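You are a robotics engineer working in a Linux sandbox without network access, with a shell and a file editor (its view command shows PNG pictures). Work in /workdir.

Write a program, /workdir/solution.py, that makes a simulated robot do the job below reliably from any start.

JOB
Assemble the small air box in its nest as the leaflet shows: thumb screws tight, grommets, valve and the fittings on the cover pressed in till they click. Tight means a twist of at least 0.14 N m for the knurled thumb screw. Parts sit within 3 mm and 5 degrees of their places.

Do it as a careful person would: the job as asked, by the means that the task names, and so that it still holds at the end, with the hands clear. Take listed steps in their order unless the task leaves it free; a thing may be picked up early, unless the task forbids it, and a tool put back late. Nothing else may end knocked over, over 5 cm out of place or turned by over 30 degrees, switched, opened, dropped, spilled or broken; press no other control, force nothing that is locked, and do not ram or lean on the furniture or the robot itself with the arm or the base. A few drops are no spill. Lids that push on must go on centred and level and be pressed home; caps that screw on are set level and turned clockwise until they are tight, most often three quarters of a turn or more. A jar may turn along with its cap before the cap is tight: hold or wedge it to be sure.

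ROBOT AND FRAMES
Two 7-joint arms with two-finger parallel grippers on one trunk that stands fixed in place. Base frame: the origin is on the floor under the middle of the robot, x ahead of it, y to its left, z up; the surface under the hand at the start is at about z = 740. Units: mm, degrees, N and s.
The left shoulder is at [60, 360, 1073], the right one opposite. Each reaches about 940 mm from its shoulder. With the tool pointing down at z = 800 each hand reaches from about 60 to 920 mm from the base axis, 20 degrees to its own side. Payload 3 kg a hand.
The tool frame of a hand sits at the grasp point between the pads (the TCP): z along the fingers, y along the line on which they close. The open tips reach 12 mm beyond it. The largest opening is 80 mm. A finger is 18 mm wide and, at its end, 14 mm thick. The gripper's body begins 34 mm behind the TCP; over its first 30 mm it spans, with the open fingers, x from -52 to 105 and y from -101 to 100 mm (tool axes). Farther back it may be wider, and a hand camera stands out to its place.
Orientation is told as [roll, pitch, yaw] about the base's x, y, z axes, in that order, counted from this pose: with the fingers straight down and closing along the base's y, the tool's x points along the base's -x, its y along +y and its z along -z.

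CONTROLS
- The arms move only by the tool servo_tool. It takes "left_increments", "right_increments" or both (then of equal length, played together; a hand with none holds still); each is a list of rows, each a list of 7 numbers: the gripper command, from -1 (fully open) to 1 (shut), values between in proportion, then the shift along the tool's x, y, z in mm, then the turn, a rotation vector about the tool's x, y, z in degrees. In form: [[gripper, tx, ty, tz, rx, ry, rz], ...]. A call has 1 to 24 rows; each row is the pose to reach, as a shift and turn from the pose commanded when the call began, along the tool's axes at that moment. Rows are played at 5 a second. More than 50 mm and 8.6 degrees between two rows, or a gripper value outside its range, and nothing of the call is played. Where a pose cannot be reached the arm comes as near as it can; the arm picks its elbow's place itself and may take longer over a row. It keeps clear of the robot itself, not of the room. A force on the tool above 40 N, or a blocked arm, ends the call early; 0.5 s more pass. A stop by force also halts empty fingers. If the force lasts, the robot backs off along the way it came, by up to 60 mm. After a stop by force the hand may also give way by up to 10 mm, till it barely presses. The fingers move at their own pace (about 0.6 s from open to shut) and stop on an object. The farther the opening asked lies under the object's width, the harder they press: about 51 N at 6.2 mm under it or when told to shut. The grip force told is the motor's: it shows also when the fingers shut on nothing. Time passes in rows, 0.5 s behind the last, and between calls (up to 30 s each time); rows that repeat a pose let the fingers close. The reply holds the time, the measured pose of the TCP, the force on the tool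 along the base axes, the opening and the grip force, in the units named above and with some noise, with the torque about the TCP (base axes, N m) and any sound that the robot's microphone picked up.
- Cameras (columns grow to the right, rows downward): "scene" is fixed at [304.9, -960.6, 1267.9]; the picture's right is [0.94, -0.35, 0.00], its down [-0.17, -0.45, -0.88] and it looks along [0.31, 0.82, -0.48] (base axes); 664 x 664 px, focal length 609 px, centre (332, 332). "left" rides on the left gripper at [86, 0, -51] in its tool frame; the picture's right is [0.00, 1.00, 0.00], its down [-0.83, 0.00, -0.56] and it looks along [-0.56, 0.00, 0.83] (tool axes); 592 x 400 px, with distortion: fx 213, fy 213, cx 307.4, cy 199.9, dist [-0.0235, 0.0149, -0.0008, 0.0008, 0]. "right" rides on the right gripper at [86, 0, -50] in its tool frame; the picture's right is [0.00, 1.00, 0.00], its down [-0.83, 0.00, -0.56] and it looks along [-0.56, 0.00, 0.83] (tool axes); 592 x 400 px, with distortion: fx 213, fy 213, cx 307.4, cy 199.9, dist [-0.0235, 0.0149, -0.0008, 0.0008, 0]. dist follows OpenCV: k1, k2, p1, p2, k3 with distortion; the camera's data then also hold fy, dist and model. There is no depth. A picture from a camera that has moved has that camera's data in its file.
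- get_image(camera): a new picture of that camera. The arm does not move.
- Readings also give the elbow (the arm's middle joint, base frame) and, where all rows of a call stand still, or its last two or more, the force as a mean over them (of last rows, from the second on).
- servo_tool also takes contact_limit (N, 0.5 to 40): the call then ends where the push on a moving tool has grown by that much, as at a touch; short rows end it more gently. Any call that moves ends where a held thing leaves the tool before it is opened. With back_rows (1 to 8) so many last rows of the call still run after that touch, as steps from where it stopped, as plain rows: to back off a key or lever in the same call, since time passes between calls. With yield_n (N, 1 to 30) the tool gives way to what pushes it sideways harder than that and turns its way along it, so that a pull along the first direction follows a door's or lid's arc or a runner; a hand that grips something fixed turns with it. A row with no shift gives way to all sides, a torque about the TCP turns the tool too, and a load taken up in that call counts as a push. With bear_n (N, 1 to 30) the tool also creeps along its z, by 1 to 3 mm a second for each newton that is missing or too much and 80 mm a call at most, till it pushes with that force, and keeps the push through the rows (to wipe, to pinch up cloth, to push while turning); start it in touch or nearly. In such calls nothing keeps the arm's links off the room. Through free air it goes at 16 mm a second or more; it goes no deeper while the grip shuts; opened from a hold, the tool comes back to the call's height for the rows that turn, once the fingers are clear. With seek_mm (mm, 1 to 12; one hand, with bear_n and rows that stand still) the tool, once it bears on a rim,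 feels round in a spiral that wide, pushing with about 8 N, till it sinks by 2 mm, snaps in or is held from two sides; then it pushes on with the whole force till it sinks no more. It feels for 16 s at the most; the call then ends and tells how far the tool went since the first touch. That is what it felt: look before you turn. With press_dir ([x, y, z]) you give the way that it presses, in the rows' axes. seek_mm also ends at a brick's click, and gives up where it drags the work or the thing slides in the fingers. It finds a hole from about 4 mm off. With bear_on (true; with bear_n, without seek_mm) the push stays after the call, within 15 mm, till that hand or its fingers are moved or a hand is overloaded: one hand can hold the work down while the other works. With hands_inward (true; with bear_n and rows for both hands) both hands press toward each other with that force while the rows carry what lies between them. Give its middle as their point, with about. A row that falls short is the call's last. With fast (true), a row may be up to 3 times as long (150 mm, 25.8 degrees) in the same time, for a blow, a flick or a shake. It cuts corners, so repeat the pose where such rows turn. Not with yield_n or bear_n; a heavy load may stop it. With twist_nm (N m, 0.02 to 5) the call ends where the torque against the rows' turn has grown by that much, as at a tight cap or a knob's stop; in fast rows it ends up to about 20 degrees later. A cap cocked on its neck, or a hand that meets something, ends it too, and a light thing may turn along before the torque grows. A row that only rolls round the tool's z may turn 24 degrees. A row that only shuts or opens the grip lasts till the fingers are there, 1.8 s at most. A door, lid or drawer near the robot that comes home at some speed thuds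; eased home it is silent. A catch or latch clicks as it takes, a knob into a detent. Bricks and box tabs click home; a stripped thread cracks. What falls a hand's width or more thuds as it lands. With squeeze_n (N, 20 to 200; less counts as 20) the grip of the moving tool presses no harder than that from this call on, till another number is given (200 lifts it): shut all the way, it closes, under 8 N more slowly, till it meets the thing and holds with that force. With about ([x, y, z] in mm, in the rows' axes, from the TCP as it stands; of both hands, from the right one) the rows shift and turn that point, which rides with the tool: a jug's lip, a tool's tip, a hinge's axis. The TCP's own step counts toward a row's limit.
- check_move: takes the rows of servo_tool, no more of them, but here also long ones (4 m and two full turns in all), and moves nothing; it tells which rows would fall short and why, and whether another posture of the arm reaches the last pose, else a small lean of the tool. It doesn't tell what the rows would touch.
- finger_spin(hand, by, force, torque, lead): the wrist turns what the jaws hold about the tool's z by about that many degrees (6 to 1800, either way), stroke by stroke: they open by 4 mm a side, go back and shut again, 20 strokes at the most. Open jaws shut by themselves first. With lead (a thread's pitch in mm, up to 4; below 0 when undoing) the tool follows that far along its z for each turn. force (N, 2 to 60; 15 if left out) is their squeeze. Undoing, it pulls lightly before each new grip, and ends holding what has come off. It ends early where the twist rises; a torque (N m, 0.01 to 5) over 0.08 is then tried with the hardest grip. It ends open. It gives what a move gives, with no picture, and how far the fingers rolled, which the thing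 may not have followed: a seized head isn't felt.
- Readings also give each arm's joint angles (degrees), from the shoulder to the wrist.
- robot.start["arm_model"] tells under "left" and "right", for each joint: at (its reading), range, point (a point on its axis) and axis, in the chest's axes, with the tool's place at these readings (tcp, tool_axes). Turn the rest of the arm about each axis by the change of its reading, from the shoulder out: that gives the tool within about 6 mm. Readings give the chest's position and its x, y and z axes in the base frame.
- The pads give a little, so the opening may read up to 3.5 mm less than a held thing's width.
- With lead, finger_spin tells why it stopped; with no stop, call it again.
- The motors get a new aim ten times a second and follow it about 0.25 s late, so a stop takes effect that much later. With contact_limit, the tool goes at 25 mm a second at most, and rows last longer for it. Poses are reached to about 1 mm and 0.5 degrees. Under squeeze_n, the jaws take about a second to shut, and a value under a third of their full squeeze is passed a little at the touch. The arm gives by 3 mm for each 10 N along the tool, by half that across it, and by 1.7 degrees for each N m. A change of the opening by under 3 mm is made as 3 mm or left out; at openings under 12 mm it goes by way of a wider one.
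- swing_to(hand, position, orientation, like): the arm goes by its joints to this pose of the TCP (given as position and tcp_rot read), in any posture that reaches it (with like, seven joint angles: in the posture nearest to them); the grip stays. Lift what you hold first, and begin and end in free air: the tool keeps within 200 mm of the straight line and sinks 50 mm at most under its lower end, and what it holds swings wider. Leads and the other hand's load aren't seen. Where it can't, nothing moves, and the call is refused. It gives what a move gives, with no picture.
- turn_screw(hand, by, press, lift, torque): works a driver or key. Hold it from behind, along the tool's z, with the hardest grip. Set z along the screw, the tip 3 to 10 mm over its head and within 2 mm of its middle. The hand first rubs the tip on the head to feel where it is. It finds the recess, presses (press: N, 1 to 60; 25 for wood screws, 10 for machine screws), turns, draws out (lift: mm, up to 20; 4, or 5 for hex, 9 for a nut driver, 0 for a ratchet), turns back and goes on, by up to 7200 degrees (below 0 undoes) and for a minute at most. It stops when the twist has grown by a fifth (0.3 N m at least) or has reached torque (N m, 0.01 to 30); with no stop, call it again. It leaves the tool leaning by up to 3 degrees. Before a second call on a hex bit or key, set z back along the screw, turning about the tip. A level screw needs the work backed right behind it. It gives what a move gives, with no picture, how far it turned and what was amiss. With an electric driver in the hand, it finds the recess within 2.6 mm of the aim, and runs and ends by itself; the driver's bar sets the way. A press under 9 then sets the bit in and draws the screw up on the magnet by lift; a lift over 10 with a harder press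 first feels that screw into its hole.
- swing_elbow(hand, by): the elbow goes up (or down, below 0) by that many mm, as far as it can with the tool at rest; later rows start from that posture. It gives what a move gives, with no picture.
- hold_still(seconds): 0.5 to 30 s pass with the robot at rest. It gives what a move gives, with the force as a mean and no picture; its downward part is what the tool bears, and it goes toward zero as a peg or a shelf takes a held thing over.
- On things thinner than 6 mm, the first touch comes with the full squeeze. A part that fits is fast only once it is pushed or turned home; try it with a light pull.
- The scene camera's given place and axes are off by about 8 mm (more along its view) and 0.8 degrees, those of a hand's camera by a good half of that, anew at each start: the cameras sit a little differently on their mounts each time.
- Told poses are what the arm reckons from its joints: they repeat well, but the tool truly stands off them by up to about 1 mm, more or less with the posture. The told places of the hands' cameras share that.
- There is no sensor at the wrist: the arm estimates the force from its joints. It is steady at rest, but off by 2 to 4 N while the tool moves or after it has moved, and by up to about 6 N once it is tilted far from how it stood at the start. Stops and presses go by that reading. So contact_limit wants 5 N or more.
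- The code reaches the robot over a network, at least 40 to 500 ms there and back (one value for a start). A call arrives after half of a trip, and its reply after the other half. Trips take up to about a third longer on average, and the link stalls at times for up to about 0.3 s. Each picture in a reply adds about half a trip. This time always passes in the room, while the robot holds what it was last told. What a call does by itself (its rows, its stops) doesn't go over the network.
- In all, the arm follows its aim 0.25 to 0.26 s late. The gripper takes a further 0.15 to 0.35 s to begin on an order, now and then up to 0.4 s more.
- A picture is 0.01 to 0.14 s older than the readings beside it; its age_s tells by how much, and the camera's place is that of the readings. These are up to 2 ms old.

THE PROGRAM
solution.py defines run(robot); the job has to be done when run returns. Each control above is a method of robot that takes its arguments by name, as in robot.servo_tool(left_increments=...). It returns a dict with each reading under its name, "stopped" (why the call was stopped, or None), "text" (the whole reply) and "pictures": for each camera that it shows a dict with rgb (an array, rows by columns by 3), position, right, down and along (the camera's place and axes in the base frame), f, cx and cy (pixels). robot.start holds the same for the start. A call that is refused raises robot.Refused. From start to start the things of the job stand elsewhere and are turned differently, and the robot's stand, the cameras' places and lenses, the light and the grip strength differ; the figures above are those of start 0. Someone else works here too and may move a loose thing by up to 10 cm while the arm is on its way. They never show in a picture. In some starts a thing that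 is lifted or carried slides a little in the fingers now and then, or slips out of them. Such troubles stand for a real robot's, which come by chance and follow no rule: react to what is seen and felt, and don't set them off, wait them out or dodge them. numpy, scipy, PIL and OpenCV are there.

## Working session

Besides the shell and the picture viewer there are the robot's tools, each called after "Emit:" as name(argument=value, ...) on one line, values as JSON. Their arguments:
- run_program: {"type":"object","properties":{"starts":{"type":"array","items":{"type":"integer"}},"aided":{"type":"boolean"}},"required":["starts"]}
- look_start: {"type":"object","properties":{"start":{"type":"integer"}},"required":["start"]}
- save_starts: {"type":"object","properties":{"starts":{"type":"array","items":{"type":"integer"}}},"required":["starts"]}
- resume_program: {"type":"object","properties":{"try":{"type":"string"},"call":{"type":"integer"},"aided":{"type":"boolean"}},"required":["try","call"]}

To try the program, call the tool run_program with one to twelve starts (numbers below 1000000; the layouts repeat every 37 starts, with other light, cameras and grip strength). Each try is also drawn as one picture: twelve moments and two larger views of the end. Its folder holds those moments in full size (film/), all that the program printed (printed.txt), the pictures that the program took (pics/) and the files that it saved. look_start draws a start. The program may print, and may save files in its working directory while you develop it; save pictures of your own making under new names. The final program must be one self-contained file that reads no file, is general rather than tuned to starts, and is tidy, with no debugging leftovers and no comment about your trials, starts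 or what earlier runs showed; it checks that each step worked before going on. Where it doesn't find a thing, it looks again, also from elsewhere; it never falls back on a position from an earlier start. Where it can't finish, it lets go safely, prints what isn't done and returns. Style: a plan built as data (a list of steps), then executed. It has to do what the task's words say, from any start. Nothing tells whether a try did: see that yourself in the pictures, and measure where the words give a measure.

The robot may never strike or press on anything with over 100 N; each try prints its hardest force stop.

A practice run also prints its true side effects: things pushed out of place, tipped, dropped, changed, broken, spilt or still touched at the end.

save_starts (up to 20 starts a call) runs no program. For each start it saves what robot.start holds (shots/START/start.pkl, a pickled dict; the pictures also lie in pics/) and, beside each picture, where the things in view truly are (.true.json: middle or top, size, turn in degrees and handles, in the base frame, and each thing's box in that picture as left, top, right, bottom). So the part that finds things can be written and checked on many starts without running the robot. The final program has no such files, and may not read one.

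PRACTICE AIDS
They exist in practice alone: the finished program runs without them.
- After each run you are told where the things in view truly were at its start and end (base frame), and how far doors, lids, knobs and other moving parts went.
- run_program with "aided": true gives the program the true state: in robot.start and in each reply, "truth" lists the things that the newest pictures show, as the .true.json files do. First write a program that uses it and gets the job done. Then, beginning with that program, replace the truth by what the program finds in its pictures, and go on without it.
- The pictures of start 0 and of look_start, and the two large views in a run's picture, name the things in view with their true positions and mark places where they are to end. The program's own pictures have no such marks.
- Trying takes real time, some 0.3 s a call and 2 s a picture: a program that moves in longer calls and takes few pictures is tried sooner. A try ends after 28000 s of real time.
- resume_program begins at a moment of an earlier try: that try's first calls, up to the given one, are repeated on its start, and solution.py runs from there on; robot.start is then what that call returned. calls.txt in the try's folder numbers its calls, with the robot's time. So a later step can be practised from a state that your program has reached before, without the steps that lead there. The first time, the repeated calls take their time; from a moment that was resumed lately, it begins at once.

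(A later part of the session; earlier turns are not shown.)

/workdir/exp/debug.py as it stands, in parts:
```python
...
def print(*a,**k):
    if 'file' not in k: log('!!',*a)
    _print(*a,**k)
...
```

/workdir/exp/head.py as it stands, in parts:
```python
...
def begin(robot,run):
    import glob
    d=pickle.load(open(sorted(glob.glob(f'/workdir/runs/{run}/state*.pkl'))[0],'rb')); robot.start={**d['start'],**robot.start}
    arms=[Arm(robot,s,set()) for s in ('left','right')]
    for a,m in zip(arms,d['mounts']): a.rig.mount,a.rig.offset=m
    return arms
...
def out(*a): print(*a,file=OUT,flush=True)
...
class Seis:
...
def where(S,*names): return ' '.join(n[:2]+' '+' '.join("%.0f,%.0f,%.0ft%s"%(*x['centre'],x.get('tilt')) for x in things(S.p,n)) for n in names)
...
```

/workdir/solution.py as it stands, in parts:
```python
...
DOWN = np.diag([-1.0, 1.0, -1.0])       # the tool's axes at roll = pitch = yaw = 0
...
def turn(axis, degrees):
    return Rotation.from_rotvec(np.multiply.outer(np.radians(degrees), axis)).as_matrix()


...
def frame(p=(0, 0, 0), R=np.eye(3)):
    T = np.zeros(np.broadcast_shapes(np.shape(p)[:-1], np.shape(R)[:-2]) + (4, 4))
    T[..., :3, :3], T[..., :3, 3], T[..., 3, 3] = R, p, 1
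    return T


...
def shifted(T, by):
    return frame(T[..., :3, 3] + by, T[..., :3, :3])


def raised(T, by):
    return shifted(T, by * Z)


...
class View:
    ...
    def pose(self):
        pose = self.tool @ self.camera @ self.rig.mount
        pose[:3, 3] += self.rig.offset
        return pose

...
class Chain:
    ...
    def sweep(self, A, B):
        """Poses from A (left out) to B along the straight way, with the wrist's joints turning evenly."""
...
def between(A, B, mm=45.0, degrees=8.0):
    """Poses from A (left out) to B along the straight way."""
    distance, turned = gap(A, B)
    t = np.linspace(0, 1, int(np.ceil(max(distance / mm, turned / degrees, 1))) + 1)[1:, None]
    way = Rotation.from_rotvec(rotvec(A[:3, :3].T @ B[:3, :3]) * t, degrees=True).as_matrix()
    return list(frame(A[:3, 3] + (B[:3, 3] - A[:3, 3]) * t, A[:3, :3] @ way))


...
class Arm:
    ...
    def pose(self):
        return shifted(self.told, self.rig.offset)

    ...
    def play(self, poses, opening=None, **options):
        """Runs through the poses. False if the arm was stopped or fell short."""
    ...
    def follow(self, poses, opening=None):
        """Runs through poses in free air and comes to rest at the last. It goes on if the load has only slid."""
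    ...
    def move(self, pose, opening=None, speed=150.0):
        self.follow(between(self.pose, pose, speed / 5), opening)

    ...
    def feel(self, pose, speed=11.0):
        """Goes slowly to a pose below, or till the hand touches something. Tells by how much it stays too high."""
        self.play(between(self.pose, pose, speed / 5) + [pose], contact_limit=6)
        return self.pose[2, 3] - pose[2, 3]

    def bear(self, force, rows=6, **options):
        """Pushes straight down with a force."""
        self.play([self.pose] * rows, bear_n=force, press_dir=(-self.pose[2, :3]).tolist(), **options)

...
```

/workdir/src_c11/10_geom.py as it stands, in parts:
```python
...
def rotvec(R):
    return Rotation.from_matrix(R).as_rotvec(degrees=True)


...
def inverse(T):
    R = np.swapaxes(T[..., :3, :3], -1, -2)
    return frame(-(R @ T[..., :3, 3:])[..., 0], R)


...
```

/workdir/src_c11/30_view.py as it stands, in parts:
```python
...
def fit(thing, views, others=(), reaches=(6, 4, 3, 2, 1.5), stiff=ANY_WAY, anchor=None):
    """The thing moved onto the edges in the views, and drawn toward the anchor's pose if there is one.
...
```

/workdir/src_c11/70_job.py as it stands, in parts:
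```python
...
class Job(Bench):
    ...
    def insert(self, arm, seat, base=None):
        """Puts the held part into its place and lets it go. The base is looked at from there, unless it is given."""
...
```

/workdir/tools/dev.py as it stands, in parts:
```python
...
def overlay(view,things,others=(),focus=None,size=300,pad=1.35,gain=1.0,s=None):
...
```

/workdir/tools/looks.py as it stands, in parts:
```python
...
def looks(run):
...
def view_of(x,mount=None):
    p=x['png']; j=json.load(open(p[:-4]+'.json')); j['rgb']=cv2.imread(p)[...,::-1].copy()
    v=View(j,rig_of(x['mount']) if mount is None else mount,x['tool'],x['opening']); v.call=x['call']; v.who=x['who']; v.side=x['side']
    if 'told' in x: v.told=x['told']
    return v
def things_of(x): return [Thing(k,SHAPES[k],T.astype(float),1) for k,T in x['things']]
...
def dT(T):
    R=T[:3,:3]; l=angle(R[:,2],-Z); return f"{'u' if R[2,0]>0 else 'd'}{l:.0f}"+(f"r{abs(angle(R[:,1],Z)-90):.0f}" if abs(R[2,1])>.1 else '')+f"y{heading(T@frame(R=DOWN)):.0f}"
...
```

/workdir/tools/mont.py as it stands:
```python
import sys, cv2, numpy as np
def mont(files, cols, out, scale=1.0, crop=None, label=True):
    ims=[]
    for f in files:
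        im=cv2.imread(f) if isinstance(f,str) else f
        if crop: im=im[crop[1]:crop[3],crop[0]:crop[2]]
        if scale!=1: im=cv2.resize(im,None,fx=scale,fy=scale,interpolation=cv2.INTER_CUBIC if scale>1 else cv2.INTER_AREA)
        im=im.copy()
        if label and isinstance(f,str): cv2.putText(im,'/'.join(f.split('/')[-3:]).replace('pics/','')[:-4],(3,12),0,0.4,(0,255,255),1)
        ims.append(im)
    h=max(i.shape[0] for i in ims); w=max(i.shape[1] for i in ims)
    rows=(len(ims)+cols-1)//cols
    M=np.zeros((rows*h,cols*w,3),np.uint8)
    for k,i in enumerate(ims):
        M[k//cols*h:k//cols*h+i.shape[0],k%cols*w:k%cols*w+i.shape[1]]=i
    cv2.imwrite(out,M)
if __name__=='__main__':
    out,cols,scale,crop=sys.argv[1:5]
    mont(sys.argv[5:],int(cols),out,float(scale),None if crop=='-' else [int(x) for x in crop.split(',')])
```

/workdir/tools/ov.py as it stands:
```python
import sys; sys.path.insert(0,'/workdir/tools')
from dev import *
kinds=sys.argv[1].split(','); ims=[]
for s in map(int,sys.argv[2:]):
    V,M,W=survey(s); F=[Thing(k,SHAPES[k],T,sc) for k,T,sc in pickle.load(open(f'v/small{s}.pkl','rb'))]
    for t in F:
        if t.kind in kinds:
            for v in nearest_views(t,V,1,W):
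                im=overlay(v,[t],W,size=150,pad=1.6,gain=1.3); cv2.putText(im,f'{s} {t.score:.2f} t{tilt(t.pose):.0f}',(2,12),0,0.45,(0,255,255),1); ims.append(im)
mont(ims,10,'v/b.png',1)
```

```bash
cd /workdir && cat src/25_parts.py; sed -n 1,60p src/28_hand.py
```

```text
# --------------------------------------------------------------------- parts
# A part's z points up once it is fitted, and its origin is the middle of its underside.

SIGNS = (1, -1)
LUGS = [(70 * a, 77.1 * b) for a in SIGNS for b in SIGNS]
EARS = [(-118, -34), (118, -34), (118, 34)]
VALVE_BOSS, BUNG_BOSS, ELBOW_BOSS, SENSOR_BOSS, TUBE = (-55.9, -22.1), (-47.3, 27.6), (-57.6, -23.3), (-12.1, -18.1), (46, 0)


def walls(z0, z1, lx, ly, thick):
    """Four unseen walls inside a rectangle."""
    return [slab(z0, z1, lx - 6, thick, at=(0, s * (ly - thick) / 2), drawn=False) for s in SIGNS] \
        + [slab(z0, z1, thick, ly - 6, at=(s * (lx - thick) / 2, 0), drawn=False) for s in SIGNS]


def housing():
    pieces = [slab(0, 7.7, 282, 150.2, 7, colour="steel"), slab(7.7, 9.5, 178, 118, drawn=False),
              slab(59, 62, 195.7, 135.7, 11.8, solid=False), window(62, 174.5, 114.5, 7),
              rod(9.5, 19.3, 19.3, at=VALVE_BOSS), bore(19.3, 10.9, at=VALVE_BOSS),
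              rod(-121, -88, 34, T=ALONG_X, at=(-33, 24)), slab(7.7, 22, 10, 20, at=(-96, -5), drawn=False),
              *walls(9.5, 59, 180, 120, 3), *walls(59, 62, 195.7, 135.7, 10.6)]
    for at in LUGS:
        pieces += [rod(45, 62.2, 17.5, at=at, sides=16), bore(62.2, 4.4, at=at, sides=16),
                   slab(7.7, 24, 30, 10, at=np.sign(at) * (62, 65.5), drawn=False)]
    for x, y in EARS:
        pieces += [rod(21, 24.8, 29.8, at=(x, y)), bore(24.8, 15.5, at=(x, y)),
                   slab(21, 24.8, 28, 25, at=(np.sign(x) * 104, y), drawn=False),
                   slab(24.8, 36, 13, 25, at=(np.sign(x) * 96.5, y), drawn=False)]
    for x, s in itertools.product((-74, -21.2, -14.8, 30, 74), SIGNS):
        pieces.append(slab(9.5, 33.3, 2.7, 7, at=(x, s * 53.8)))
    return pieces


def cover():
    pieces = [slab(0, 7, 195.6, 135.6, 11.7), slab(7, 22.7, 180, 120, 11, taper=5), rod(22.7, 57.6, 44, at=TUBE),
              bore(57.6, 41.2, at=TUBE), slab(22.7, 31.7, 18.3, 24.1, 2, at=SENSOR_BOSS),
              window(31.7, 9.4, 13.5, deep=14, at=SENSOR_BOSS)]
    for at in LUGS:
        pieces += [rod(0, 10, 17.2, at=at, sides=16), bore(10, 6.1, at=at, sides=16)]
    for at in (BUNG_BOSS, ELBOW_BOSS):
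        pieces += [rod(22.7, 31.5, 19, 16, at=at, sides=16), bore(31.5, 11.6, at=at, sides=16)]
    return pieces


def grid():
    pieces = [slab(0, 8.6, 171.1, 111.1, 6.7, solid=False), window(8.6, 164.1, 104.1, 3), slab(0, 9, 164, 10.7),
              *walls(0, 8.6, 171.1, 111.1, 3.5)]
    for s in SIGNS:
        pieces += [slab(0, 8, 2.5, 104, at=(s * 27.9, 0)), slab(0, 6, 1.8, 104, at=(s * 57.6, 0))]
        pieces += [slab(0, 6, 54, 1.8, at=(s * 55, t * 27.8)) for t in SIGNS]
    return pieces


def trays():
    """The two trays that are screwed down behind the nest, in the housing's frame."""
    pieces = [slab(0, 19.3, 289.7, 95.9, 6, at=(0, 165.3)), slab(0, 12.3, 249.8, 95.7, 6, at=(290, 165.2)),
              window(12.3, 114.3, 3.6, deep=12, at=(231.8, 137.1)), window(12.3, 9.6, 13.6, deep=12, at=(198.2, 183.1)),
              bore(12.3, 13, at=(254, 185), sides=16)]
    for y, row in ((142.3, (15, 15, 15, 8.7, 8.7, 8.7)), (188.3, (11, 6.1, 6.1, 6.1, 6.1, 12.9))):
        pieces += [bore(19.3, d, at=(48 * k - 120, y), sides=16) for k, d in enumerate(row)]
    return pieces


def leaflet():
    """The leaflet on its stand, with some of its printed lines."""
    def strip(y0, y1, z):
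        return np.array([(210, y1, z), (-210, y1, z), (-210, y0, z), (210, y0, z)])

    sheet = frame((0, 0, 5.3), turn(X, 60))
    return [Piece(strip(-2.5, 200, 0), strip(149, 153, 262.5), drawn=False), window(0, 420, 297, at=(0, 148.5), T=sheet),
            window(0, 402, 87, at=(0, 51.5), T=sheet), window(0, 160.8, 87, at=(-40.2, 51.5), T=sheet)]


def room():
    """The back wall and the two cartons at it, in the housing's frame."""
    return [slab(0, 500, 1500, 20, at=(0, 447)), slab(0, 119, 142, 180, T=flat(610.3, 321.5, 0, 93.7), colour="card"),
            slab(0, 85, 130, 200, T=flat(-601.2, 330.8, 0, 83), colour="card")]


SHAPES = {
    "housing": Shape(housing(), 3),
    "trays": Shape(trays(), 4),
    "leaflet": Shape(leaflet(), 10),
    "room": Shape(room(), 25),
    "cover": Shape(cover(), 3),
    "grid": Shape(grid(), 3),
    "filter": Shape([slab(0, 19.9, 167.2, 106.2, 4, colour="paper"), slab(19.9, 22.7, 185.8, 125.7, 7.8, solid=False),
                     window(22.7, 161.8, 103.8, 3), *walls(19.9, 22.7, 185.8, 125.7, 11.5),
                     slab(19.9, 24.4, 110, 50, drawn=False), slab(22.7, 36, 50.9, 10.5)], 3),
    "baffle": Shape([slab(0, 21.4, 2.5, 111.5), slab(13.6, 22, 11.5, 39.2)]),
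    "grommet": Shape(lathe((10.1, 13), (18, 21.6)) + [bore(18, 9.1)]),
    "bush": Shape(lathe((17.1, 7.2), (25, 13.4)) + [bore(25, 5.4)]),
    "valve": Shape(lathe((8, 9.2), (18, 15.5)) + [bore(18, 8.5)]),
    "screw": Shape(lathe((16.2, 4.9), (32.6, 11), (43, 21.3))),
    "bung": Shape(lathe((8, 10.5), (10, 19), (21, 15.7))),
    "straightener": Shape(lathe((13.5, 39.2), (26, 11.9))),
    "cap": Shape(lathe((1.5, 55.1), (12, 51.1), (26.2, 41.3))),
    "elbow": Shape(lathe((8, 10.8), (10, 18.7), (27.5, 15.7), (30.5, 15.7, 10.7))
                   + [rod(0, 25.8, 10.6, T=ALONG_X, at=(-21.9, 0))]),
    "sensor": Shape([slab(0, 11.1, 12.6, 8.6), slab(11.1, 24.1, 26, 18.1), slab(14.5, 23.1, 14.1, 14.1, at=(20, 0), colour="blue")]),
}

# ------------------------------------------------------- the hand and its room

CAMERA = np.array([86.2, 0, -50.4])     # in the tool frame
TIP = 12.0                              # how far the fingers reach beyond the TCP


def finger_boxes(opening):
    """The fingers as boxes (low corner, high corner) in the tool frame."""
    return np.array([((-x, y0, z0), (x, y1, z1))
                     for x, inner, outer, z0, z1 in ((9, 0, 14, -6, TIP), (10, 4, 20, -16, -6), (10.5, 8, 27, -34, -16))
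                     for y0, y1 in ((opening / 2 + inner, opening / 2 + outer), (-opening / 2 - outer, -opening / 2 - inner))])


def box_points(box, step):
    points = np.stack(np.meshgrid(*(np.linspace(a, b, int(np.ceil((b - a) / step)) + 1) for a, b in zip(*box))), -1)
    return points[np.any((points == box[0]) | (points == box[1]), -1)]


@functools.cache
def finger_points(opening):
    return np.vstack([box_points(box, 3.0 if box[1, 2] == TIP else 5.0) for box in finger_boxes(opening)])


BODY_BOXES = (      # the gripper's body, the camera and the wrist, each with a spacing for its points
    (((-16, -92, -41), (16, 92, -34)), 11), (((-21, -101, -100), (21, 101, -49)), 14),
    (((-52, -15, -68), (-30, 15, -44)), 12), (((70, -15, -58), (86, 15, -44)), 12), (((86, -15, -78), (99, 15, -53)), 12),
    (((32, -8, -100), (74, 8, -72)), 14), (((-44, -88, -165), (44, 88, -118)), 32), (((-52, -52, -270), (52, 52, -185)), 35))
BODY = np.vstack([box_points(box, step) for box, step in BODY_BOXES])
HULL = np.vstack([box_points(box, 11) for box, _ in BODY_BOXES] + [finger_points(50)[::5]])


def fingertips(points, leans):
    """Tool poses, turned every way, that put the shut fingertips on points: flat, or with an edge where the hand leans."""
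    R = (turn(Z, np.arange(0, 360, 15))[:, None] @ turn(Y, np.array(leans)) @ DOWN).reshape(-1, 3, 3)
    touch = TIP * R[:, :, 2] - 9 * np.sign(R[:, 2:, 0].round(2)) * R[:, :, 0]
    return frame(np.reshape(points, (-1, 1, 3)) - touch, R).reshape(-1, 4, 4)


class Relief:
    """The height of the highest thing over each square millimetre of the bench."""

    def __init__(self, things=(), corner=(100, -900), heights=None):
        self.corner = np.array(corner)
        self.heights = np.full((1100, 1900), TABLE, "f4") if heights is None else heights
        self._grown = {0: self.heights}
        for thing in things:
            for piece in thing.shape.solids:
                self.add(piece, thing.pose)

    def near(self, point, things=(), reach=330):
        """The part of the relief around a point, with more things in it."""
        low = np.maximum(np.round(point[:2] - self.corner).astype(int) - reach, 0)
        return Relief(things, self.corner + low, self.heights[low[0]:, low[1]:][:2 * reach, :2 * reach].copy())

    def add(self, piece, pose):
        corners = place(pose, np.vstack([piece.low, piece.high]))[:, :2] - self.corner
        (i0, j0), (i1, j1) = np.clip([corners.min(0), corners.max(0) + 2], 0, self.heights.shape).astype(int)
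        normals = piece.normals @ pose[:3, :3].T
        x, y = np.ogrid[i0:i1, j0:j1]
```

```bash
cd /workdir && cat > exp/e50.py <<'EOF'

def run(robot):
    L,R=begin(robot,'042_start123'); L.asked=0.76*15.5
    S=Seis(robot); top=L.pose
    def rep(tag,A=L):
        r=A.reply; out(tag,'t%.0f'%r['t'],np.round(np.array(r['left_position'])-top[:3,3],1),r['left_force'],'R',r['right_position'],r['right_force'],r.get('heard') or '',(r.get('stopped') or '')[:150],S()[:12],where(S,'valve','housing'))
    L.move(raised(top,25)); rep('up')
    H=frame((560,6,815),turn(Z,90)@turn(Y,-28)@DOWN)
    R.follow(R.chain.sweep(R.pose,raised(H,90)),0); R.move(raised(H,8)); R.feel(raised(H,-6)); rep('touch',R)
    R.bear(20,6,bear_on=True); rep('bear_on',R); out(R.reply['text'])
    for k in range(3):
        L.feel(raised(top,1)); rep('feel air')
        L.move(raised(top,25)); rep('  up')
    L.feel(raised(top,1)); rep('feel air'); 
    L.feel(raised(top,-7)); rep('feel in'); out(L.reply['text'])
    L.move(raised(top,25)); rep('  up')
    # position hold
    R.move(raised(R.pose,10)); R.feel(raised(H,-6)); rep('touch',R)
    R.bear(6); rep('bear6',R)
    Rm=R.pose[:3,:3]; d=Rm@np.diag([.15,.15,.3])@Rm.T@np.array([0,0,-15.]); out(d)
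    T=shifted(R.pose,d); R.play(between(R.pose,T,1)+[T]*3); rep('pos',R)
    for k in range(2):
        L.feel(raised(top,1)); rep('feel air')
        L.move(raised(top,25)); rep('  up')
    for dd in [(0,0),(1,0),(-1,0),(0,1.5)]:
        L.move(shifted(top,(*dd,1))); rep(' hover')
        L.feel(shifted(top,(*dd,-7))); rep(f'feel in {dd}')
    L.bear(20,3,seek_mm=3); rep('seek')
    L.move(raised(L.pose,10)); rep('  up')
EOF
cat src/[1-8]*.py exp/head.py exp/e50.py > solution.py
```

```text
(no output)
```

Emit:
resume_program(try="042_start123", call=642, aided=true)

```text
start 123: the program ran to its end; ended at 1120 s after 62 calls; force stops 0; side effects: ab housing is still touched; ab drain is still touched; picture: runs/050_start123/film.png
truly, at the start (base frame, mm): water baffle middle [658.0, -430.0, 751.0], turned 113.0 degrees; support grid middle [769.0, 461.0, 744.0], turned 173.0 degrees; small filter element middle [510.0, 433.0, 758.0], turned 119.0 degrees; small air box cover middle [474.0, -189.0, 769.0], turned 92.0 degrees; brass bush middle [669.0, 201.0, 752.0], turned -94.0 degrees; brass bush middle [672.0, 21.0, 755.0], turned -2.0 degrees; brass bush middle [773.0, -56.0, 752.0], turned 48.0 degrees; flow straightener middle [820.0, -175.0, 753.0], turned 21.0 degrees; mounting grommet middle [475.0, 270.0, 749.0], turned -52.0 degrees; mounting grommet middle [680.0, 362.0, 749.0], turned -70.0 degrees; mounting grommet middle [730.0, -238.0, 762.0], turned -76.0 degrees; knurled thumb screw middle [745.0, 261.0, 748.0], turned 21.0 degrees; knurled thumb screw middle [746.0, 307.0, 748.0], turned -140.0 degrees; knurled thumb screw middle [805.0, -240.0, 748.0], turned -22.0 degrees; knurled thumb screw middle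 [744.0, -159.0, 764.0], turned -163.0 degrees; drain valve middle [669.0, 286.0, 749.0], turned -118.0 degrees
truly, at the end (base frame, mm): water baffle middle [560.0, 118.0, 762.0], turned -90.0 degrees; support grid middle [769.0, 461.0, 744.0], turned 173.0 degrees; small filter element middle [510.0, 433.0, 758.0], turned 119.0 degrees; small air box cover middle [474.0, -189.0, 769.0], turned 92.0 degrees; brass bush middle [526.0, -18.0, 771.0], turned 35.0 degrees; brass bush middle [552.0, 223.0, 758.0], turned 145.0 degrees; brass bush middle [531.0, -63.0, 746.0], turned 135.0 degrees; flow straightener middle [820.0, -175.0, 753.0], turned 21.0 degrees; mounting grommet middle [526.0, -18.0, 766.0], turned -115.0 degrees; mounting grommet middle [550.0, 229.0, 760.0], turned 165.0 degrees; knurled thumb screw middle [745.0, 261.0, 748.0], turned 21.0 degrees; knurled thumb screw middle [746.0, 307.0, 748.0], turned -140.0 degrees; drain valve middle [537.0, 157.0, 775.0], turned -89.0 degrees; breather elbow middle [566.0, -365.0, 748.0], turned 148.0 degrees; small air box housing middle [560.0, 100.0, 775.0], turned -90.0 degrees; leaflet middle [894.0, 100.0, 873.0], turned -90.0 degrees
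```

```bash
cd /workdir; cat runs/050*/out.txt
```

```text
up t1039 [ 0.1 -0.1 24.5] [0.1, 0.6, 0.5] R [361.3, -469.6, 1009.6] [0.7, 1.2, -0.2]   [0 0 0] sc   va 537,157,797t4 ho 
touch t1046 [-0.1  0.  24.4] [0.2, -0.5, 0.8] R [560.2, 5.5, 817.8] [1.6, -0.1, 0.2]  stopped in row 5 (right hand): the force on the tool changed by as much as was asked; the commanded pose now lies on the row's line, as far along as t [0 0 0] sc   va 536,157,797t4 ho 
bear_on t1049 [-0.4 -0.1 24.7] [0.4, -0.8, 0.8] R [560.5, 5.8, 817.6] [-3.6, -3.1, 19.1]   [0 0 0] sc   va 536,157,798t4 ho 
t: 1048.6
left_position: [541.4, 150.8, 809.3]
left_tcp_rot: [0.5, 11.9, -44.6]
left_force: [0.4, -0.8, 0.8]
left_mean force: [0.32, -0.68, 0.86]
left_ft_torque: [0.05, 0.03, 0.03]
left_gripper_width: 14.7
left_finger_force: 21.2
left_joint angles: [8.3, 27.4, 15.8, 123.0, -17.8, 42.9, -7.2]
left_elbow: [271.0, 307.0, 1316.8]
right_position: [560.5, 5.8, 817.6]
right_tcp_rot: [-0.3, -27.8, 90.2]
right_force: [-3.6, -3.1, 19.1]
right_mean force: [-3.34, -2.54, 17.38]
right_still pressing with: 20
right_ft_torque: [-0.24, 0.22, 0.26]
right_gripper_width: 0.0
right_finger_force: 37.9
right_joint angles: [29.2, 32.2, 6.2, 116.9, 54.1, 24.1, -105.0]
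right_elbow: [262.9, -236.2, 1297.1]
right joints allow a turn about the tool's z of: [230.0, -180.0]
chest position: [-0.5, 0.0, 1073.1]
chest axes: [[1.0, 0.0, 0.0005], [0.0, 1.0, 0.0001], [-0.0005, -0.0001, 1.0]]
stops so far: 2, the hardest at 41 N
feel air t1052 [-0.7  0.   1.6] [-1.2, -0.5, 1.3] R [560.5, 5.8, 817.6] [-3.5, -3.0, 19.0]   [0 0 0] sc   va 536,157,774t4 ho 
  up t1054 [-0.2 -0.1 24.1] [-0.9, 0.5, 0.3] R [560.5, 5.8, 817.6] [-5.0, -2.2, 21.6]   [0 0 0] sc   va 536,156,797t4 ho 
feel air t1058 [0.1 0.3 1.4] [-0.9, 0.9, 1.2] R [560.5, 5.8, 817.6] [-4.9, -2.1, 21.4]   [0 0 0] sc   va 537,157,774t4 ho 
  up t1059 [ 0.3 -1.1 25.1] [0.0, 1.2, -1.0] R [560.6, 5.8, 817.6] [-3.6, -3.0, 19.2]   [0 0 0] sc   va 537,156,798t5 ho 
feel air t1063 [-0.1 -0.1  0.5] [0.1, 1.4, 0.5] R [560.6, 5.8, 817.6] [-3.4, -3.0, 18.8]   [0 0 0] sc   va 537,156,773t4 ho 
  up t1065 [-0.7  0.1 25.3] [0.4, 0.0, 0.0] R [560.6, 5.8, 817.6] [-4.6, -2.3, 21.2]   [0 0 0] sc   va 536,157,798t4 ho 
feel air t1068 [0.4 0.1 0.9] [0.3, 1.0, 1.0] R [560.6, 5.8, 817.6] [-4.7, -1.9, 20.8]   [0 0 0] sc   va 537,157,774t4 ho 
feel in t1070 [ 1.  -0.5 -5.4] [1.0, 2.1, 6.5] R [560.7, 5.8, 817.6] [-4.4, -2.0, 21.3]   [0 0 0] sc   va 538,156,768t3 ho 
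t: 1070.5
left_position: [542.8, 150.4, 779.2]
left_tcp_rot: [0.3, 12.0, -45.1]
left_force: [1.0, 2.1, 6.5]
left_ft_torque: [-0.06, -0.04, 0.21]
left_gripper_width: 14.7
left_finger_force: 21.0
left_joint angles: [9.4, 31.7, 14.3, 121.7, -19.4, 40.2, -6.5]
left_elbow: [288.0, 302.0, 1300.2]
right_position: [560.7, 5.8, 817.6]
right_tcp_rot: [-0.3, -27.8, 90.2]
right_force: [-4.4, -2.0, 21.3]
right_still pressing with: 20
right_ft_torque: [-0.24, 0.24, 0.25]
right_gripper_width: 0.0
right_finger_force: 37.5
right_joint angles: [29.1, 32.2, 6.3, 116.9, 54.2, 24.2, -105.0]
right_elbow: [262.9, -236.2, 1297.1]
left joints allow a turn about the tool's z of: [230.0, -80.0]
chest position: [-0.8, -0.2, 1073.0]
chest axes: [[1.0, 0.0, 0.0006], [0.0, 1.0, 0.0001], [-0.0006, -0.0001, 1.0]]
stops so far: 2, the hardest at 41 N
  up t1072 [-0.9 -0.6 23.3] [-1.0, 0.1, 0.6] R [560.6, 5.8, 817.6] [-2.1, -0.7, 20.5]   [0 0 0] sc   va 536,156,796t3 ho 
touch t1075 [-0.5 -0.7 23. ] [-1.2, 1.2, 0.3] R [560.2, 5.7, 817.8] [2.9, 0.4, -0.7]  stopped in row 3 (right hand): the force on the tool changed by as much as was asked; the commanded pose now lies on the row's line, as far along as t [0 0 0] sc   va 536,156,796t3 ho 
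bear6 t1078 [-0.6 -0.6 23.1] [-1.0, 1.3, 0.1] R [560.3, 5.7, 817.8] [0.9, -0.1, 5.1]   [0 0 0] sc   va 536,156,796t3 ho 
[-0.   0.9 -4. ]
pos t1080 [-0.8 -0.7 23.2] [-1.4, 1.4, 0.2] R [560.6, 5.8, 817.8] [-1.4, -2.5, 15.7]   [0 0 0] sc   va 536,156,796t3 ho 
feel air t1084 [-0.1 -0.4  0.6] [-0.6, -0.7, 0.8] R [560.8, 5.9, 817.7] [-0.7, -2.1, 14.4]   [0 0 0] sc   va 537,156,774t3 ho 
  up t1086 [-0.2 -0.1 25. ] [0.7, 0.9, 0.2] R [560.9, 5.9, 817.7] [0.3, -2.0, 14.7]   [0 0 0] sc   va 537,156,798t3 ho 
feel air t1089 [ 0.1 -0.2  1.3] [-0.9, 2.2, 0.3] R [560.9, 6.0, 817.7] [-5.6, -7.1, 27.3]   [0 0 0] sc   va 537,156,774t3 ho 
  up t1091 [ 0.2  0.  24.1] [-0.7, 0.8, -0.1] R [560.9, 6.0, 817.7] [0.3, -1.6, 14.9]   [0 0 0] sc   va 537,156,797t3 ho 
 hover t1092 [-0.2 -0.2  1.2] [-0.5, 0.8, 0.3] R [561.0, 6.0, 817.7] [0.3, -1.9, 15.8]   [0 0 0] sc   va 537,156,774t3 ho 
feel in (0, 0) t1095 [ 0.5 -0.2 -4.6] [-2.0, -1.1, 2.3] R [560.4, 5.9, 817.8] [0.7, 1.5, -0.9] pop, pop stopped in row 5 (left hand): the force on the tool changed by as much as was asked; the commanded pose now lies on the row's line, as far along as th [115 -1 113] va 538,156,769t4 ho 
 hover t1096 [ 0.7 -0.1  0.3] [-0.8, 0.8, -1.2] R [560.9, 5.6, 817.8] [1.0, -0.5, -1.1]   [3 -1 8] sc  va 538,156,774t4 ho 
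feel in (1, 0) t1099 [ 0.7  0.5 -5.4] [-3.5, 3.5, 3.8] R [560.5, 6.0, 817.7] [1.7, -0.1, -1.7]   [10 -1 -1] s va 538,156,768t4 ho 
 hover t1100 [-0.4 -0.6 -0.9] [-1.2, 1.2, -0.4] R [560.6, 6.0, 817.7] [1.9, 1.1, -1.8]   [0 -1 -1] sc va 537,155,773t4 ho 
feel in (-1, 0) t1103 [-0.1 -0.2 -5.2] [-0.7, 1.4, 4.6] R [560.6, 6.0, 817.7] [1.8, 1.1, -1.8]   [5 -1 -1] sc va 537,156,768t4 ho 
 hover t1104 [-0.9  0.7 -1.3] [-1.1, -0.3, -0.1] R [560.6, 6.0, 817.7] [1.9, 1.1, -1.9]   [0 -1 -1] sc va 536,157,772t4 ho 
feel in (0, 1.5) t1106 [ 0.2  0.8 -5. ] [-1.0, -1.5, 3.9] R [560.6, 6.0, 817.7] [2.0, 1.2, -1.9]   [17 -1 -1] s va 538,157,768t5 ho 
seek t1118 [-0.9  0.4 -9.4] [0.0, 1.0, 0.4] R [560.7, 5.9, 817.7] [1.5, 0.9, -0.6]  stopped in row 3 (left hand): it sank and bears again, or is held from two sides; the commanded pose is now the measured one [0 -1 -1] sc va 537,157,765t7 ho 
  up t1120 [-0.5  0.6  0.2] [-1.0, -0.4, -1.4] R [560.6, 6.1, 817.7] [0.7, -0.1, -0.6]   [0 -1 -1] sc va 537,157,775t7 ho 
```

```bash
cd /workdir && for r in 043 044 045 046; do echo "== $r"; sed -n '/^def go(A,T/,$p' runs/${r}_start123/solution.py | tail -n +3 | cut -c1-220; cut -c1-170 runs/${r}_start123/out.txt | head -50; done
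```

```text
== 043
== 044
[541.8 150.9 784.6] ['water baffle', 'support grid', 'small filter element', 'small air box cover', 'brass bush', 'brass bush', 'brass bush', 'flow straightener', 'mounti
valve [([537.0, 156.0, 773.0], 4)]
grommet [([526.0, -18.0, 766.0], 0), ([525.0, 218.0, 766.0], 0), ([594.0, -18.0, 766.0], 0)]
bush [([525.0, -18.0, 771.0], 0), ([525.0, 218.0, 771.0], 0), ([593.0, -18.0, 771.0], 0)]
z783.5 t1038.7 [542.0, 150.6, 783.4] F [0.3, -0.9, 0.9] w 14.7 21.1  
       [0 0 0] sc  co  ho 
z782.75 t1040.3 [541.7, 150.5, 782.7] F [-0.6, 0.4, 1.4] w 14.7 20.9  
       [0 0 0] sc  co  ho 
z782.0 t1041.9 [541.3, 151.7, 781.7] F [-0.9, -0.6, 1.4] w 14.7 20.9  
       [0 0 0] sc  co  ho 
z781.25 t1043.5 [541.9, 150.7, 781.6] F [-0.9, -0.6, 1.5] w 14.7 20.9  
       [0 0 0] sc  co  ho 
z780.5 t1045.1 [542.3, 150.5, 780.8] F [1.0, 0.0, 3.5] w 14.7 21.0  
       [0 0 0] sc  co  ho 
z779.75 t1046.7 [542.3, 150.5, 780.0] F [0.7, 2.0, 4.8] w 14.7 20.9  
       [0 0 0] sc  co  ho 
z779.0 t1048.2 [542.3, 150.6, 779.8] F [2.5, 0.5, 5.1] w 14.7 20.9  
       [0 0 0] sc  co  ho 
z778.25 t1049.9 [542.5, 150.6, 779.2] F [1.9, 0.5, 7.5] w 14.7 20.8  
       [0 0 0] sc  co  ho 
up t1051.5 [539.5, 150.5, 781.1] F [-1.5, 0.1, 0.1] w 14.7 20.8  
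       [0 0 0] sc  co  ho 
same t1058.5 [542.2, 150.7, 779.4] F [-1.3, 1.2, 2.1] w 14.7 20.6  stopped in row 6 (left hand): the force on the tool changed 
       [-0.1 -0.1  0.1] [0 1 0] sc  co  ho 
  up t1060.1 [542.1, 150.5, 784.0] F [-0.9, -0.4, -0.1] w 14.7 21.4  
       [0 0 0] sc  co  ho 
same t1065.9 [542.0, 150.4, 779.3] F [-0.5, 0.5, 1.0] w 14.7 21.1  stopped in row 5 (left hand): the force on the tool changed 
       [ 0.  -0.1  0.1] [0 1 0] sc  co  ho 
  up t1067.5 [541.7, 150.4, 784.2] F [-2.3, -1.1, -0.6] w 14.7 20.9  
       [0 0 0] sc  co  ho 
x+ t1074.4 [543.6, 150.5, 779.1] F [-1.6, -0.2, 3.1] w 14.7 20.6  stopped in row 6 (left hand): the force on the tool changed 
       [ 0.  -0.1  0.1] [8 -1 57] sc  co  ho 
  up t1076.0 [542.4, 151.0, 784.4] F [-0.4, 1.1, 0.3] w 14.7 20.8  
       [0 -1 0] sc  co  ho 
x- t1083.0 [541.8, 150.7, 778.9] F [-0.2, -0.9, 3.0] w 14.7 21.0  stopped in row 6 (left hand): the force on the tool changed 
       [ 0.1 -0.   0.1] [104 -1 -1] sc  co  ho 
  up t1084.6 [541.4, 150.8, 784.0] F [-1.1, 0.9, 0.0] w 14.7 20.7  
       [0 -1 -1] sc  co  ho 
y+ t1091.7 [541.7, 151.5, 778.9] F [-0.5, 2.2, 2.2] w 14.7 20.8  stopped in row 5 (left hand): the force on the tool changed 
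       [-0.1  0.   0.1] [1 -1 -1] sc  co  ho 
  up t1093.4 [541.8, 151.2, 784.5] F [-1.2, 1.2, 0.0] w 14.7 21.5  
       [0 -1 -1] sc  co  ho 
== 045
def run(robot):
    L,R=begin(robot,'042_start123'); L.asked=0.76*15.5
    S=Seis(robot); top=L.pose
    def rep(tag): show(L,tag); out('      ',S()[:12],where(S,'valve','baffle','grommet'))
    hi=raised(top,3); go(L,hi)
    for rnd in range(2):
      for d in (Y,-X,X):
        L.play(between(L.pose,shifted(hi,45*d),3)+[shifted(hi,45*d)],contact_limit=8); rep(f'push{d}')
        go(L,hi)
    rep('back')
    for dx,dy in [(0,0),(1,0),(-1,0),(0,1),(0,-1)]:
        T=shifted(top,(dx,dy,-1.5)); go(L,T); L.settle(T); L.jaws(28); rep(f'drop {dx},{dy}')
        v=things(S.p,'valve')[0]
        if v['tilt']>12 or v['centre'][2]<764: break
        T=raised(top,-5); go(L,T); L.settle(T); L.jaws(18.7); L.jaws(15.3); L.jaws(11.8); rep('  grip')
        go(L,hi); rep('  lift')
push[0. 1. 0.] t1041.0 [541.4, 163.5, 788.4] F [-0.1, -1.9, 0.5] w 14.7 20.4  stopped in row 8 (left hand): the force on the tool changed 
       [0 0 0] sc   va 536,169,776t4 ba 559,118,762t0 gr 526,-18,766t0 526,218,766t0 594,-17,766t0
push[-1. -0. -0.] t1045.4 [525.8, 150.9, 789.0] F [2.0, -0.2, 2.5] w 14.7 20.3 pop, pop stopped in row 9 (left hand): the force on the tool changed 
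       [123 15 55]  va 521,156,777t4 ba 560,118,762t0 gr 525,-18,766t0 524,218,766t2 593,-18,766t1
push[1. 0. 0.] t1051.4 [586.9, 150.6, 787.2] F [-2.1, 1.5, 1.3] w 14.7 20.7  
       [0 15 1] sc  va 582,156,775t4 ba 561,118,762t0 gr 526,-17,766t0 526,219,766t0 594,-18,766t0
push[0. 1. 0.] t1055.8 [542.4, 163.4, 787.9] F [-0.2, -2.0, 0.9] w 14.7 20.7  stopped in row 8 (left hand): the force on the tool changed 
       [0 1 1] sc   va 537,169,776t5 ba 561,119,762t0 gr 526,-18,766t0 526,218,766t0 595,-17,766t0
push[-1. -0. -0.] t1060.0 [526.0, 151.2, 788.7] F [2.9, 0.8, 2.1] w 14.7 20.9  stopped in row 8 (left hand): the force on the tool changed 
       [0 0 0] sc   va 521,157,777t4 ba 560,119,762t0 gr 525,-18,766t0 525,218,767t0 594,-17,767t0
push[1. 0. 0.] t1066.0 [586.6, 150.8, 786.8] F [-4.4, -0.4, 1.7] w 14.7 20.7  
       [0 1 1] sc   va 582,156,775t5 ba 561,118,762t0 gr 526,-17,766t0 526,219,766t0 594,-18,766t0
back t1068.2 [542.5, 150.9, 787.1] F [0.6, 0.3, 0.7] w 14.7 20.6  
       [0 0 0] sc   va 537,156,775t5 ba 561,118,762t0 gr 526,-17,766t0 526,219,766t0 594,-18,766t0
drop 0,0 t1074.8 [541.3, 150.5, 783.8] F [-1.2, 1.0, 0.3] w 27.8 0.1  
       [0 0 0] sc   va 541,157,765t36 ba 561,118,762t0 gr 526,-17,766t0 526,219,766t0 594,-18,766t0
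== 046
def run(robot):
    L,R=begin(robot,'042_start123'); L.asked=0.76*15.5
    S=Seis(robot); top=L.pose; cmd=[top]
    def to(T,n=1,hold=1,**k):
        steps=inverse(cmd[0])@np.array(between(cmd[0],T,n)+[T]*hold)
        rows=np.c_[np.full(len(steps),1-L.asked/40),steps[:,:3,3],rotvec(steps[:,:3,:3])]
        L.read(robot.servo_tool(left_increments=rows.tolist(),**k)); cmd[0]=L.pose if L.trouble else T
    def rep(tag): r=L.reply; out(tag,np.round(L.pose[:3,3]-top[:3,3],1),r['left_force'],r.get('heard') or '',L.trouble[30:60],S()[:12],where(S,'valve','baffle'))
    for d in [(1,0),(-1,0),(0,1),(0,-1),(1,0),(-1,0),(1,1),(-1,-1),(1.5,0),(-1.5,0)]:
        T=shifted(top,(*d,0)); to(T,5)
        to(raised(T,-3),1.5); to(raised(T,-6.5),0.4); rep(f'{d}')
        to(raised(T,-3),0.5); to(T,2); rep('     up')
(1, 0) [ 1.2  0.1 -4.8] [-1.9, 1.4, 4.8]   [0 0 0] sc   va 538,156,768t2 ba 559,119,762t0
     up [ 0.9  0.  -0.2] [-1.1, 0.8, 0.1]   [0 0 0] sc   va 538,156,772t2 ba 559,119,762t0
(-1, 0) [ 0.2  0.6 -4.6] [1.0, 2.9, 3.3]   [0 0 0] sc   va 537,156,768t1 ba 559,118,762t0
     up [-0.5  0.  -0.3] [-0.9, 0.5, 0.5]   [0 0 0] sc   va 536,156,773t2 ba 559,118,762t0
(0, 1) [ 0.   0.7 -5.1] [-1.6, 1.2, 5.1]   [0 0 0] sc   va 537,157,768t3 ba 559,119,762t0
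     up [-0.4  0.9 -0.3] [-0.5, 0.0, -0.5]   [0 0 0] sc   va 537,157,772t3 ba 559,119,762t0
(0, -1) [ 0.4 -0.6 -4.8] [1.0, 2.0, 3.9]   [0 -1 1] sc  va 537,155,768t2 ba 560,118,762t0
     up [ 0.1 -0.6  0.2] [-0.5, 0.6, -0.1]   [0 -1 0] sc  va 537,155,773t2 ba 560,118,762t0
(1, 0) [ 1.1 -0.3 -5.4] [-1.7, 0.5, 4.3]   [45 58 41] s va 538,156,768t1 ba 559,118,762t0
     up [0.7 0.3 0.2] [-0.9, 1.1, -0.2]   [0 0 0] sc   va 538,156,773t1 ba 559,118,762t0
(-1, 0) [-0.5  0.4 -5.5] [-0.3, 1.0, 2.5] pop  [111 0 42] s va 537,156,768t6 ba 560,117,762t0
     up [-0.7  0.3 -0.5] [-0.9, 2.1, -0.4]   [0 0 0] sc   va 537,156,773t6 ba 560,117,762t0
(1, 1) [ 0.4  0.8 -5.3] [-2.6, 1.9, 2.9]   [3 0 17] sc  va 538,157,768t5 ba 561,118,762t0
     up [ 0.8  1.1 -0.4] [0.3, 0.5, -0.9]   [45 0 49] sc va 538,157,773t4 ba 561,119,762t0
(-1, -1) [-0.3 -0.9 -5.2] [-0.4, 1.4, 2.9]   [0 0 0] sc   va 537,155,768t4 ba 561,119,762t0
     up [-1.4 -0.8  0.1] [-0.4, 0.8, -1.1]   [-1 0 35] sc va 536,155,774t4 ba 560,117,762t0
(1.5, 0) [ 1.   0.  -5.8] [-2.3, 0.1, 4.0]   [35 0 1] sc  va 538,156,768t3 ba 560,118,762t0
     up [ 1.5  0.9 -0.6] [-1.3, 1.4, -1.1]   [0 0 0] sc   va 539,157,773t3 ba 560,118,762t0
(-1.5, 0) [-1.3 -0.1 -5. ] [-1.7, 1.0, 5.7]   [0 0 0] sc   va 536,156,768t3 ba 560,118,762t0
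     up [-1.4  0.5  0.2] [-0.5, 1.1, 0.1]   [16 0 1] sc  va 536,156,774t7 ba 560,118,762t0
```

```bash
cd /workdir && cat tools/looks.py | head -50; ls runs/049_start123 runs/049_start123/film; sed -n 683,700p runs/049_start123/calls.txt 2>/dev/null | cut -c1-200; head -5 runs/049_start123/calls.txt | cut -c1-300
```

```text
from dev import *
import json
def looks(run):
    d=sorted(glob.glob(f'/workdir/runs/{run}*'))[0]; out=[]
    with open(d+'/looks.pkl','rb') as f:
        while True:
            try: x=pickle.load(f)
            except EOFError: break
            x['dir']=d; out.append(x)
    P=sorted((p for p in glob.glob(d+'/pics/*.png') if re.search(r'/\d+_(left|right).png',p) and '/000_' not in p),key=lambda p:int(p.split('/')[-1].split('_')[0]))
    for x,p in zip(out,P[max(len(P)-len(out),0):] if len(P)>len(out)+1 else P): x['png']=p
    return out
def view_of(x,mount=None):
    p=x['png']; j=json.load(open(p[:-4]+'.json')); j['rgb']=cv2.imread(p)[...,::-1].copy()
    v=View(j,rig_of(x['mount']) if mount is None else mount,x['tool'],x['opening']); v.call=x['call']; v.who=x['who']; v.side=x['side']
    if 'told' in x: v.told=x['told']
    return v
def things_of(x): return [Thing(k,SHAPES[k],T.astype(float),1) for k,T in x['things']]
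def held_of(x): return x['held'] and Thing(x['held'][0],SHAPES[x['held'][0]],shifted(x['tool'],rig_of(x['mount']).offset)@x['held'][1])
def dT(T):
    R=T[:3,:3]; l=angle(R[:,2],-Z); return f"{'u' if R[2,0]>0 else 'd'}{l:.0f}"+(f"r{abs(angle(R[:,1],Z)-90):.0f}" if abs(R[2,1])>.1 else '')+f"y{heading(T@frame(R=DOWN)):.0f}"
def dway(r): return r and ' > '.join(f'{"LR"[m.arm]}{"*"*m.start.pinched} w{m.width:.0f}/{m.opening:.0f} {dT(m.take)}-{dT(m.give)} t{tilt(m.end.thing.pose):.0f}{"H"*bool(m.end.seat)} ({m.effort:.1f}/{m.price:.1f})' for m in r)
def fake_job(start,things):
    j=Job(SimpleNamespace(start=start),Counter(s.seat.kind for s in PLAN if s.action is Job.fit_part)); j.things=things; return j
def job_at(run,call):
    x=[x for x in looks(run) if x['call']<=call][-1]; return fake_job(pickle.load(open(sorted(glob.glob(x['dir']+'/state*.pkl'))[0],'rb'))['start'],things_of(x))
def dsite(s):
    p=(s.prices+s.grasps[2]).min(0); out={}
    for k in np.argsort(p):
        if p[k]<np.inf: G=s.grasps[0][k]; out.setdefault((round(s.grasps[1][k]),round(np.degrees(np.arctan2(G[2,0],-G[2,2])))),round(p[k],1))
    return ' '.join(f'w{w}a{a}:{v}' for (w,a),v in sorted(out.items()))
runs/049_start123:
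calls.txt
film
film.png
log.txt
looks.pkl
pics
printed.txt
solution.py
state10.pkl
state11.pkl
state12.pkl
state14.pkl
state15.pkl
state16.pkl
state17.pkl
state18.pkl
state2.pkl
state4.pkl
state6.pkl
state7.pkl
state8.pkl
state9.pkl

runs/049_start123/film:
00_1035s.png
01_1092s.png
02_1217s.png
03_1281s.png
04_1349s.png
05_1422s.png
06_1577s.png
07_1661s.png
08_1755s.png
09_1848s.png
10_2049s.png
11_2155s.png
683 1113.5 s get_image
684 1116.3 s servo_tool
685 1116.5 s get_image
686 1118.5 s servo_tool
687 1118.8 s get_image
688 1121.2 s servo_tool
689 1121.4 s get_image
690 1125.0 s servo_tool
691 1125.2 s get_image
692 1129.0 s servo_tool
693 1129.2 s get_image
694 1130.8 s swing_elbow
695 1134.2 s servo_tool
696 1134.4 s get_image
697 1137.6 s swing_elbow
698 1139.7 s servo_tool
699 1140.0 s get_image
700 1143.6 s servo_tool
1 2.1 s servo_tool
2 3.9 s servo_tool
3 4.2 s get_image
4 5.9 s servo_tool
5 6.2 s get_image
```

View /workdir/runs/049_start123/film/04_1349s.png

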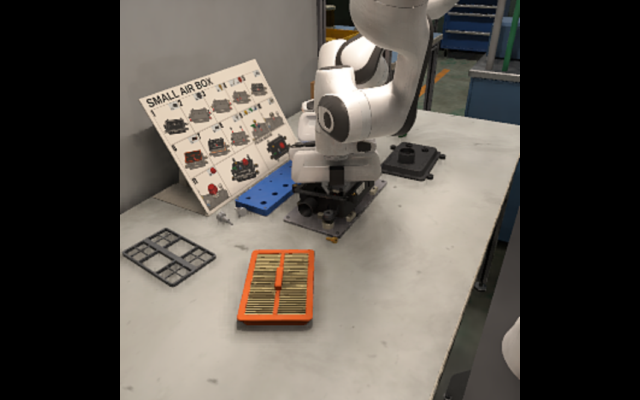

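View /workdir/runs/049_start123/film/02_1217s.png

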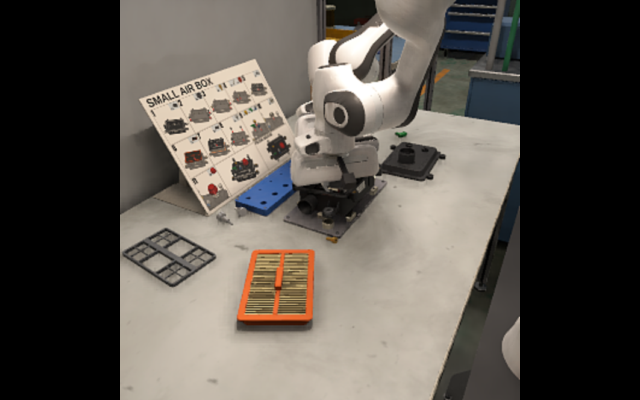

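```bash
cd /workdir/tools && cat dev.py | head -60; grep -n "def " ov.py
```

```text
import sys,pickle,glob,time,re; sys.path.insert(0,'/workdir/tools')
from mont import mont
for _f in sorted(glob.glob('/workdir/'+__import__('os').environ.get('SRC','src')+'/[1-8]*.py')): exec(compile(open(_f).read(),_f,'exec'))
np.set_printoptions(precision=2,suppress=True,linewidth=170)
def load_views(path,mounts=None):
    mounts=mounts or {'left':Rig(),'right':Rig()}; out=[]
    for d in pickle.load(open(path,'rb')):
        v=View(d,mounts[d['side']],frame(d['p'],d['Rt']),d['w']); v.tag=d['tag']; v.side=d['side']; v.raw=d; out.append(v)
    return out,mounts
def overlay(view,things,others=(),focus=None,size=300,pad=1.35,gain=1.0,s=None):
    t=focus or things[0]; uv=view.project(t.skin); uv=uv.clip([0,0],view.rgb.shape[1::-1]); c=(uv.min(0)+uv.max(0))/2; h=max(np.ptp(uv,axis=0).max()/2*pad,12)
    if s: c=np.array(view.rgb.shape[1::-1])/2; k=s; sz=(int(2*c[0]*s),int(2*c[1]*s))
    else: k=size/2/h; sz=(size,size)
    M=np.array([[k,0,sz[0]/2-k*c[0]],[0,k,sz[1]/2-k*c[1]]])
    im=cv2.warpAffine((255*(view.rgb[...,::-1]/255.)**(1/gain)).astype('u1'),M,sz,flags=cv2.INTER_CUBIC)
    for t in things:
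        i,w=seen_edges(t,view,[o for o in list(others)+list(things) if o is not t])
        for p in view.project(place(t.pose,t.shape.points[i]))@M[:,:2].T+M[:,2]:
            cv2.circle(im,tuple(np.round(p*8).astype(int)),7,(255,0,255) if t.kind in('elbow',) else (0,255,0),-1,cv2.LINE_AA,3)
    return im
def near_views(t,views,k=8,dmax=260):
    l=[(np.linalg.norm(v.eye-t.middle),n) for n,v in enumerate(views) if v.shows(t.skin[::7]).mean()>(0.8 if t.shape.radius<45 else 0.4)]
    return [views[n] for d,n in sorted(l)[:k] if d<dmax]
class D:
    def __init__(s,d): s.__dict__.update(d)
def refine(models,reaches=(4,3,3,2,2,1.5,1.5),mounts=(),pr=1.0,quiet=False):
    """models: list of (make,P,fixed,step,[(thing,views,stiff,others)]). Optimises dimensions, poses and (optionally) mounts."""
    from scipy.spatial import cKDTree
    for reach in reaches:
        prior=[]; blocks=[]
        for make,P,fixed,step,inst in models:
            keys=[k for k in P if k not in fixed]
            raw=lambda P:np.vstack([p.edges(step) for p in make(D(P)) if p.drawn])
            sh=Shape(make(D(P)),step); r0=raw(P); idx=cKDTree(r0[:,:12]).query(np.c_[sh.points,sh.tangents,sh.face1,sh.face2])[1]; dP=[]
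            for k in keys:
                for e in (1e-5,-1e-5):
                    r=raw({**P,k:P[k]+e})
                    if len(r)==len(r0): break
                dP.append((r[idx,:3]-r0[idx,:3])/e if len(r)==len(r0) else 0*sh.points)
            dP=np.stack(dP,-1) if keys else np.zeros((len(idx),3,0))
            k0=len(prior); prior+=[pr]*len(keys); ii=[]
            for t,vs,s,o in inst: t.shape=sh; ii.append(len(prior)); prior+=list(s)
            blocks.append((keys,dP,k0,ii))
        m0=len(prior); prior+=([.5]*3+[20.]*3)*len(mounts); prior=np.array(prior); rows=[]
        for (make,P,fixed,step,inst),(keys,dP,k0,ii) in zip(models,blocks):
            for (t,vs,_,oth),n in zip(inst,ii):
                for v in vs:
                    i,w=seen_edges(t,v,oth)
                    if len(i)<6: continue
                    pts,sl,off,st=match_edges(t,v,i,reach); J=np.zeros((len(i),len(prior)),'f4'); J[:,n:n+6]=motion_rows(pts,sl,t.middle)
                    J[:,k0:k0+len(keys)]=np.einsum('ni,nik->nk',sl@t.pose[:3,:3],dP[i])
                    for j,m in enumerate(mounts):
                        if v.mount is m: J[:,m0+6*j:m0+6*j+6]=-motion_rows(place(inverse(v.pose),pts),sl@v.pose[:3,:3],0)
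                    rows.append((J,off,w*st))
        J,off,w=map(np.concatenate,zip(*rows)); x=robust_solve(J,off,w,max(.7*reach,1),prior)
        for (make,P,fixed,step,inst),(keys,dP,k0,ii) in zip(models,blocks):
            for (t,_,_,_),n in zip(inst,ii): t.pose=nudged(t.pose,x[n:n+6],t.middle)
            for k,d in zip(keys,x[k0:]): P[k]+=d
        for j,m in enumerate(mounts): m[:]=m@nudged(np.eye(4),x[m0+6*j:m0+6*j+6],np.zeros(3))
    for make,P,fixed,step,inst in models:
```

```bash
cd /workdir/tools && export OMP_NUM_THREADS=1 OPENBLAS_NUM_THREADS=1 && cat > /tmp/o.py <<'EOF'
import sys; sys.path.insert(0,'/workdir/tools')
from looks import *
Ls=looks('049')
ims=[]
for x in Ls:
    if x['call'] in (688,702,769,777):
        v=view_of(x); T=things_of(x); h=[t for t in T if t.kind=='housing'][0]
        ims.append(overlay(v,[h],s=1.3,gain=1.6))
        f=fit(h,[v],(),(12,9,6,4,3,2,1.5))
        print(x['call'],x['png'][-20:],dT(x['tool']),x['tool'][:3,3],'free fit',(inverse(h.pose)@f.pose)[:3,3],rotvec((inverse(h.pose)@f.pose)[:3,:3]),f.score)
cv2.imwrite('/workdir/v/b.png',np.vstack([np.hstack(ims[:2]),np.hstack(ims[2:])]))
EOF
python3 /tmp/o.py
```

```text
688 23/pics/781_left.png u7y-45 [542.5 150.7 796.4] free fit [-0.82  1.17  1.42] [ 1.73 -0.3  -0.2 ] 0.2533840448057026
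702 23/pics/795_left.png u7y-43 [541.5 148.  798.4] free fit [1.21 0.52 4.71] [ 3.    0.91 -0.42] 0.17395009315681212
769 23/pics/864_left.png d11y120 [542.4 148.6 795.4] free fit [-0.29 -2.71  0.41] [-2.26  2.04 -0.75] 0.27280528877399224
777 23/pics/872_left.png d2y120 [541.5 149.3 795.9] free fit [ 0.56 -0.94  0.77] [ 1.24 -0.22 -0.  ] 0.24238026605217272
```

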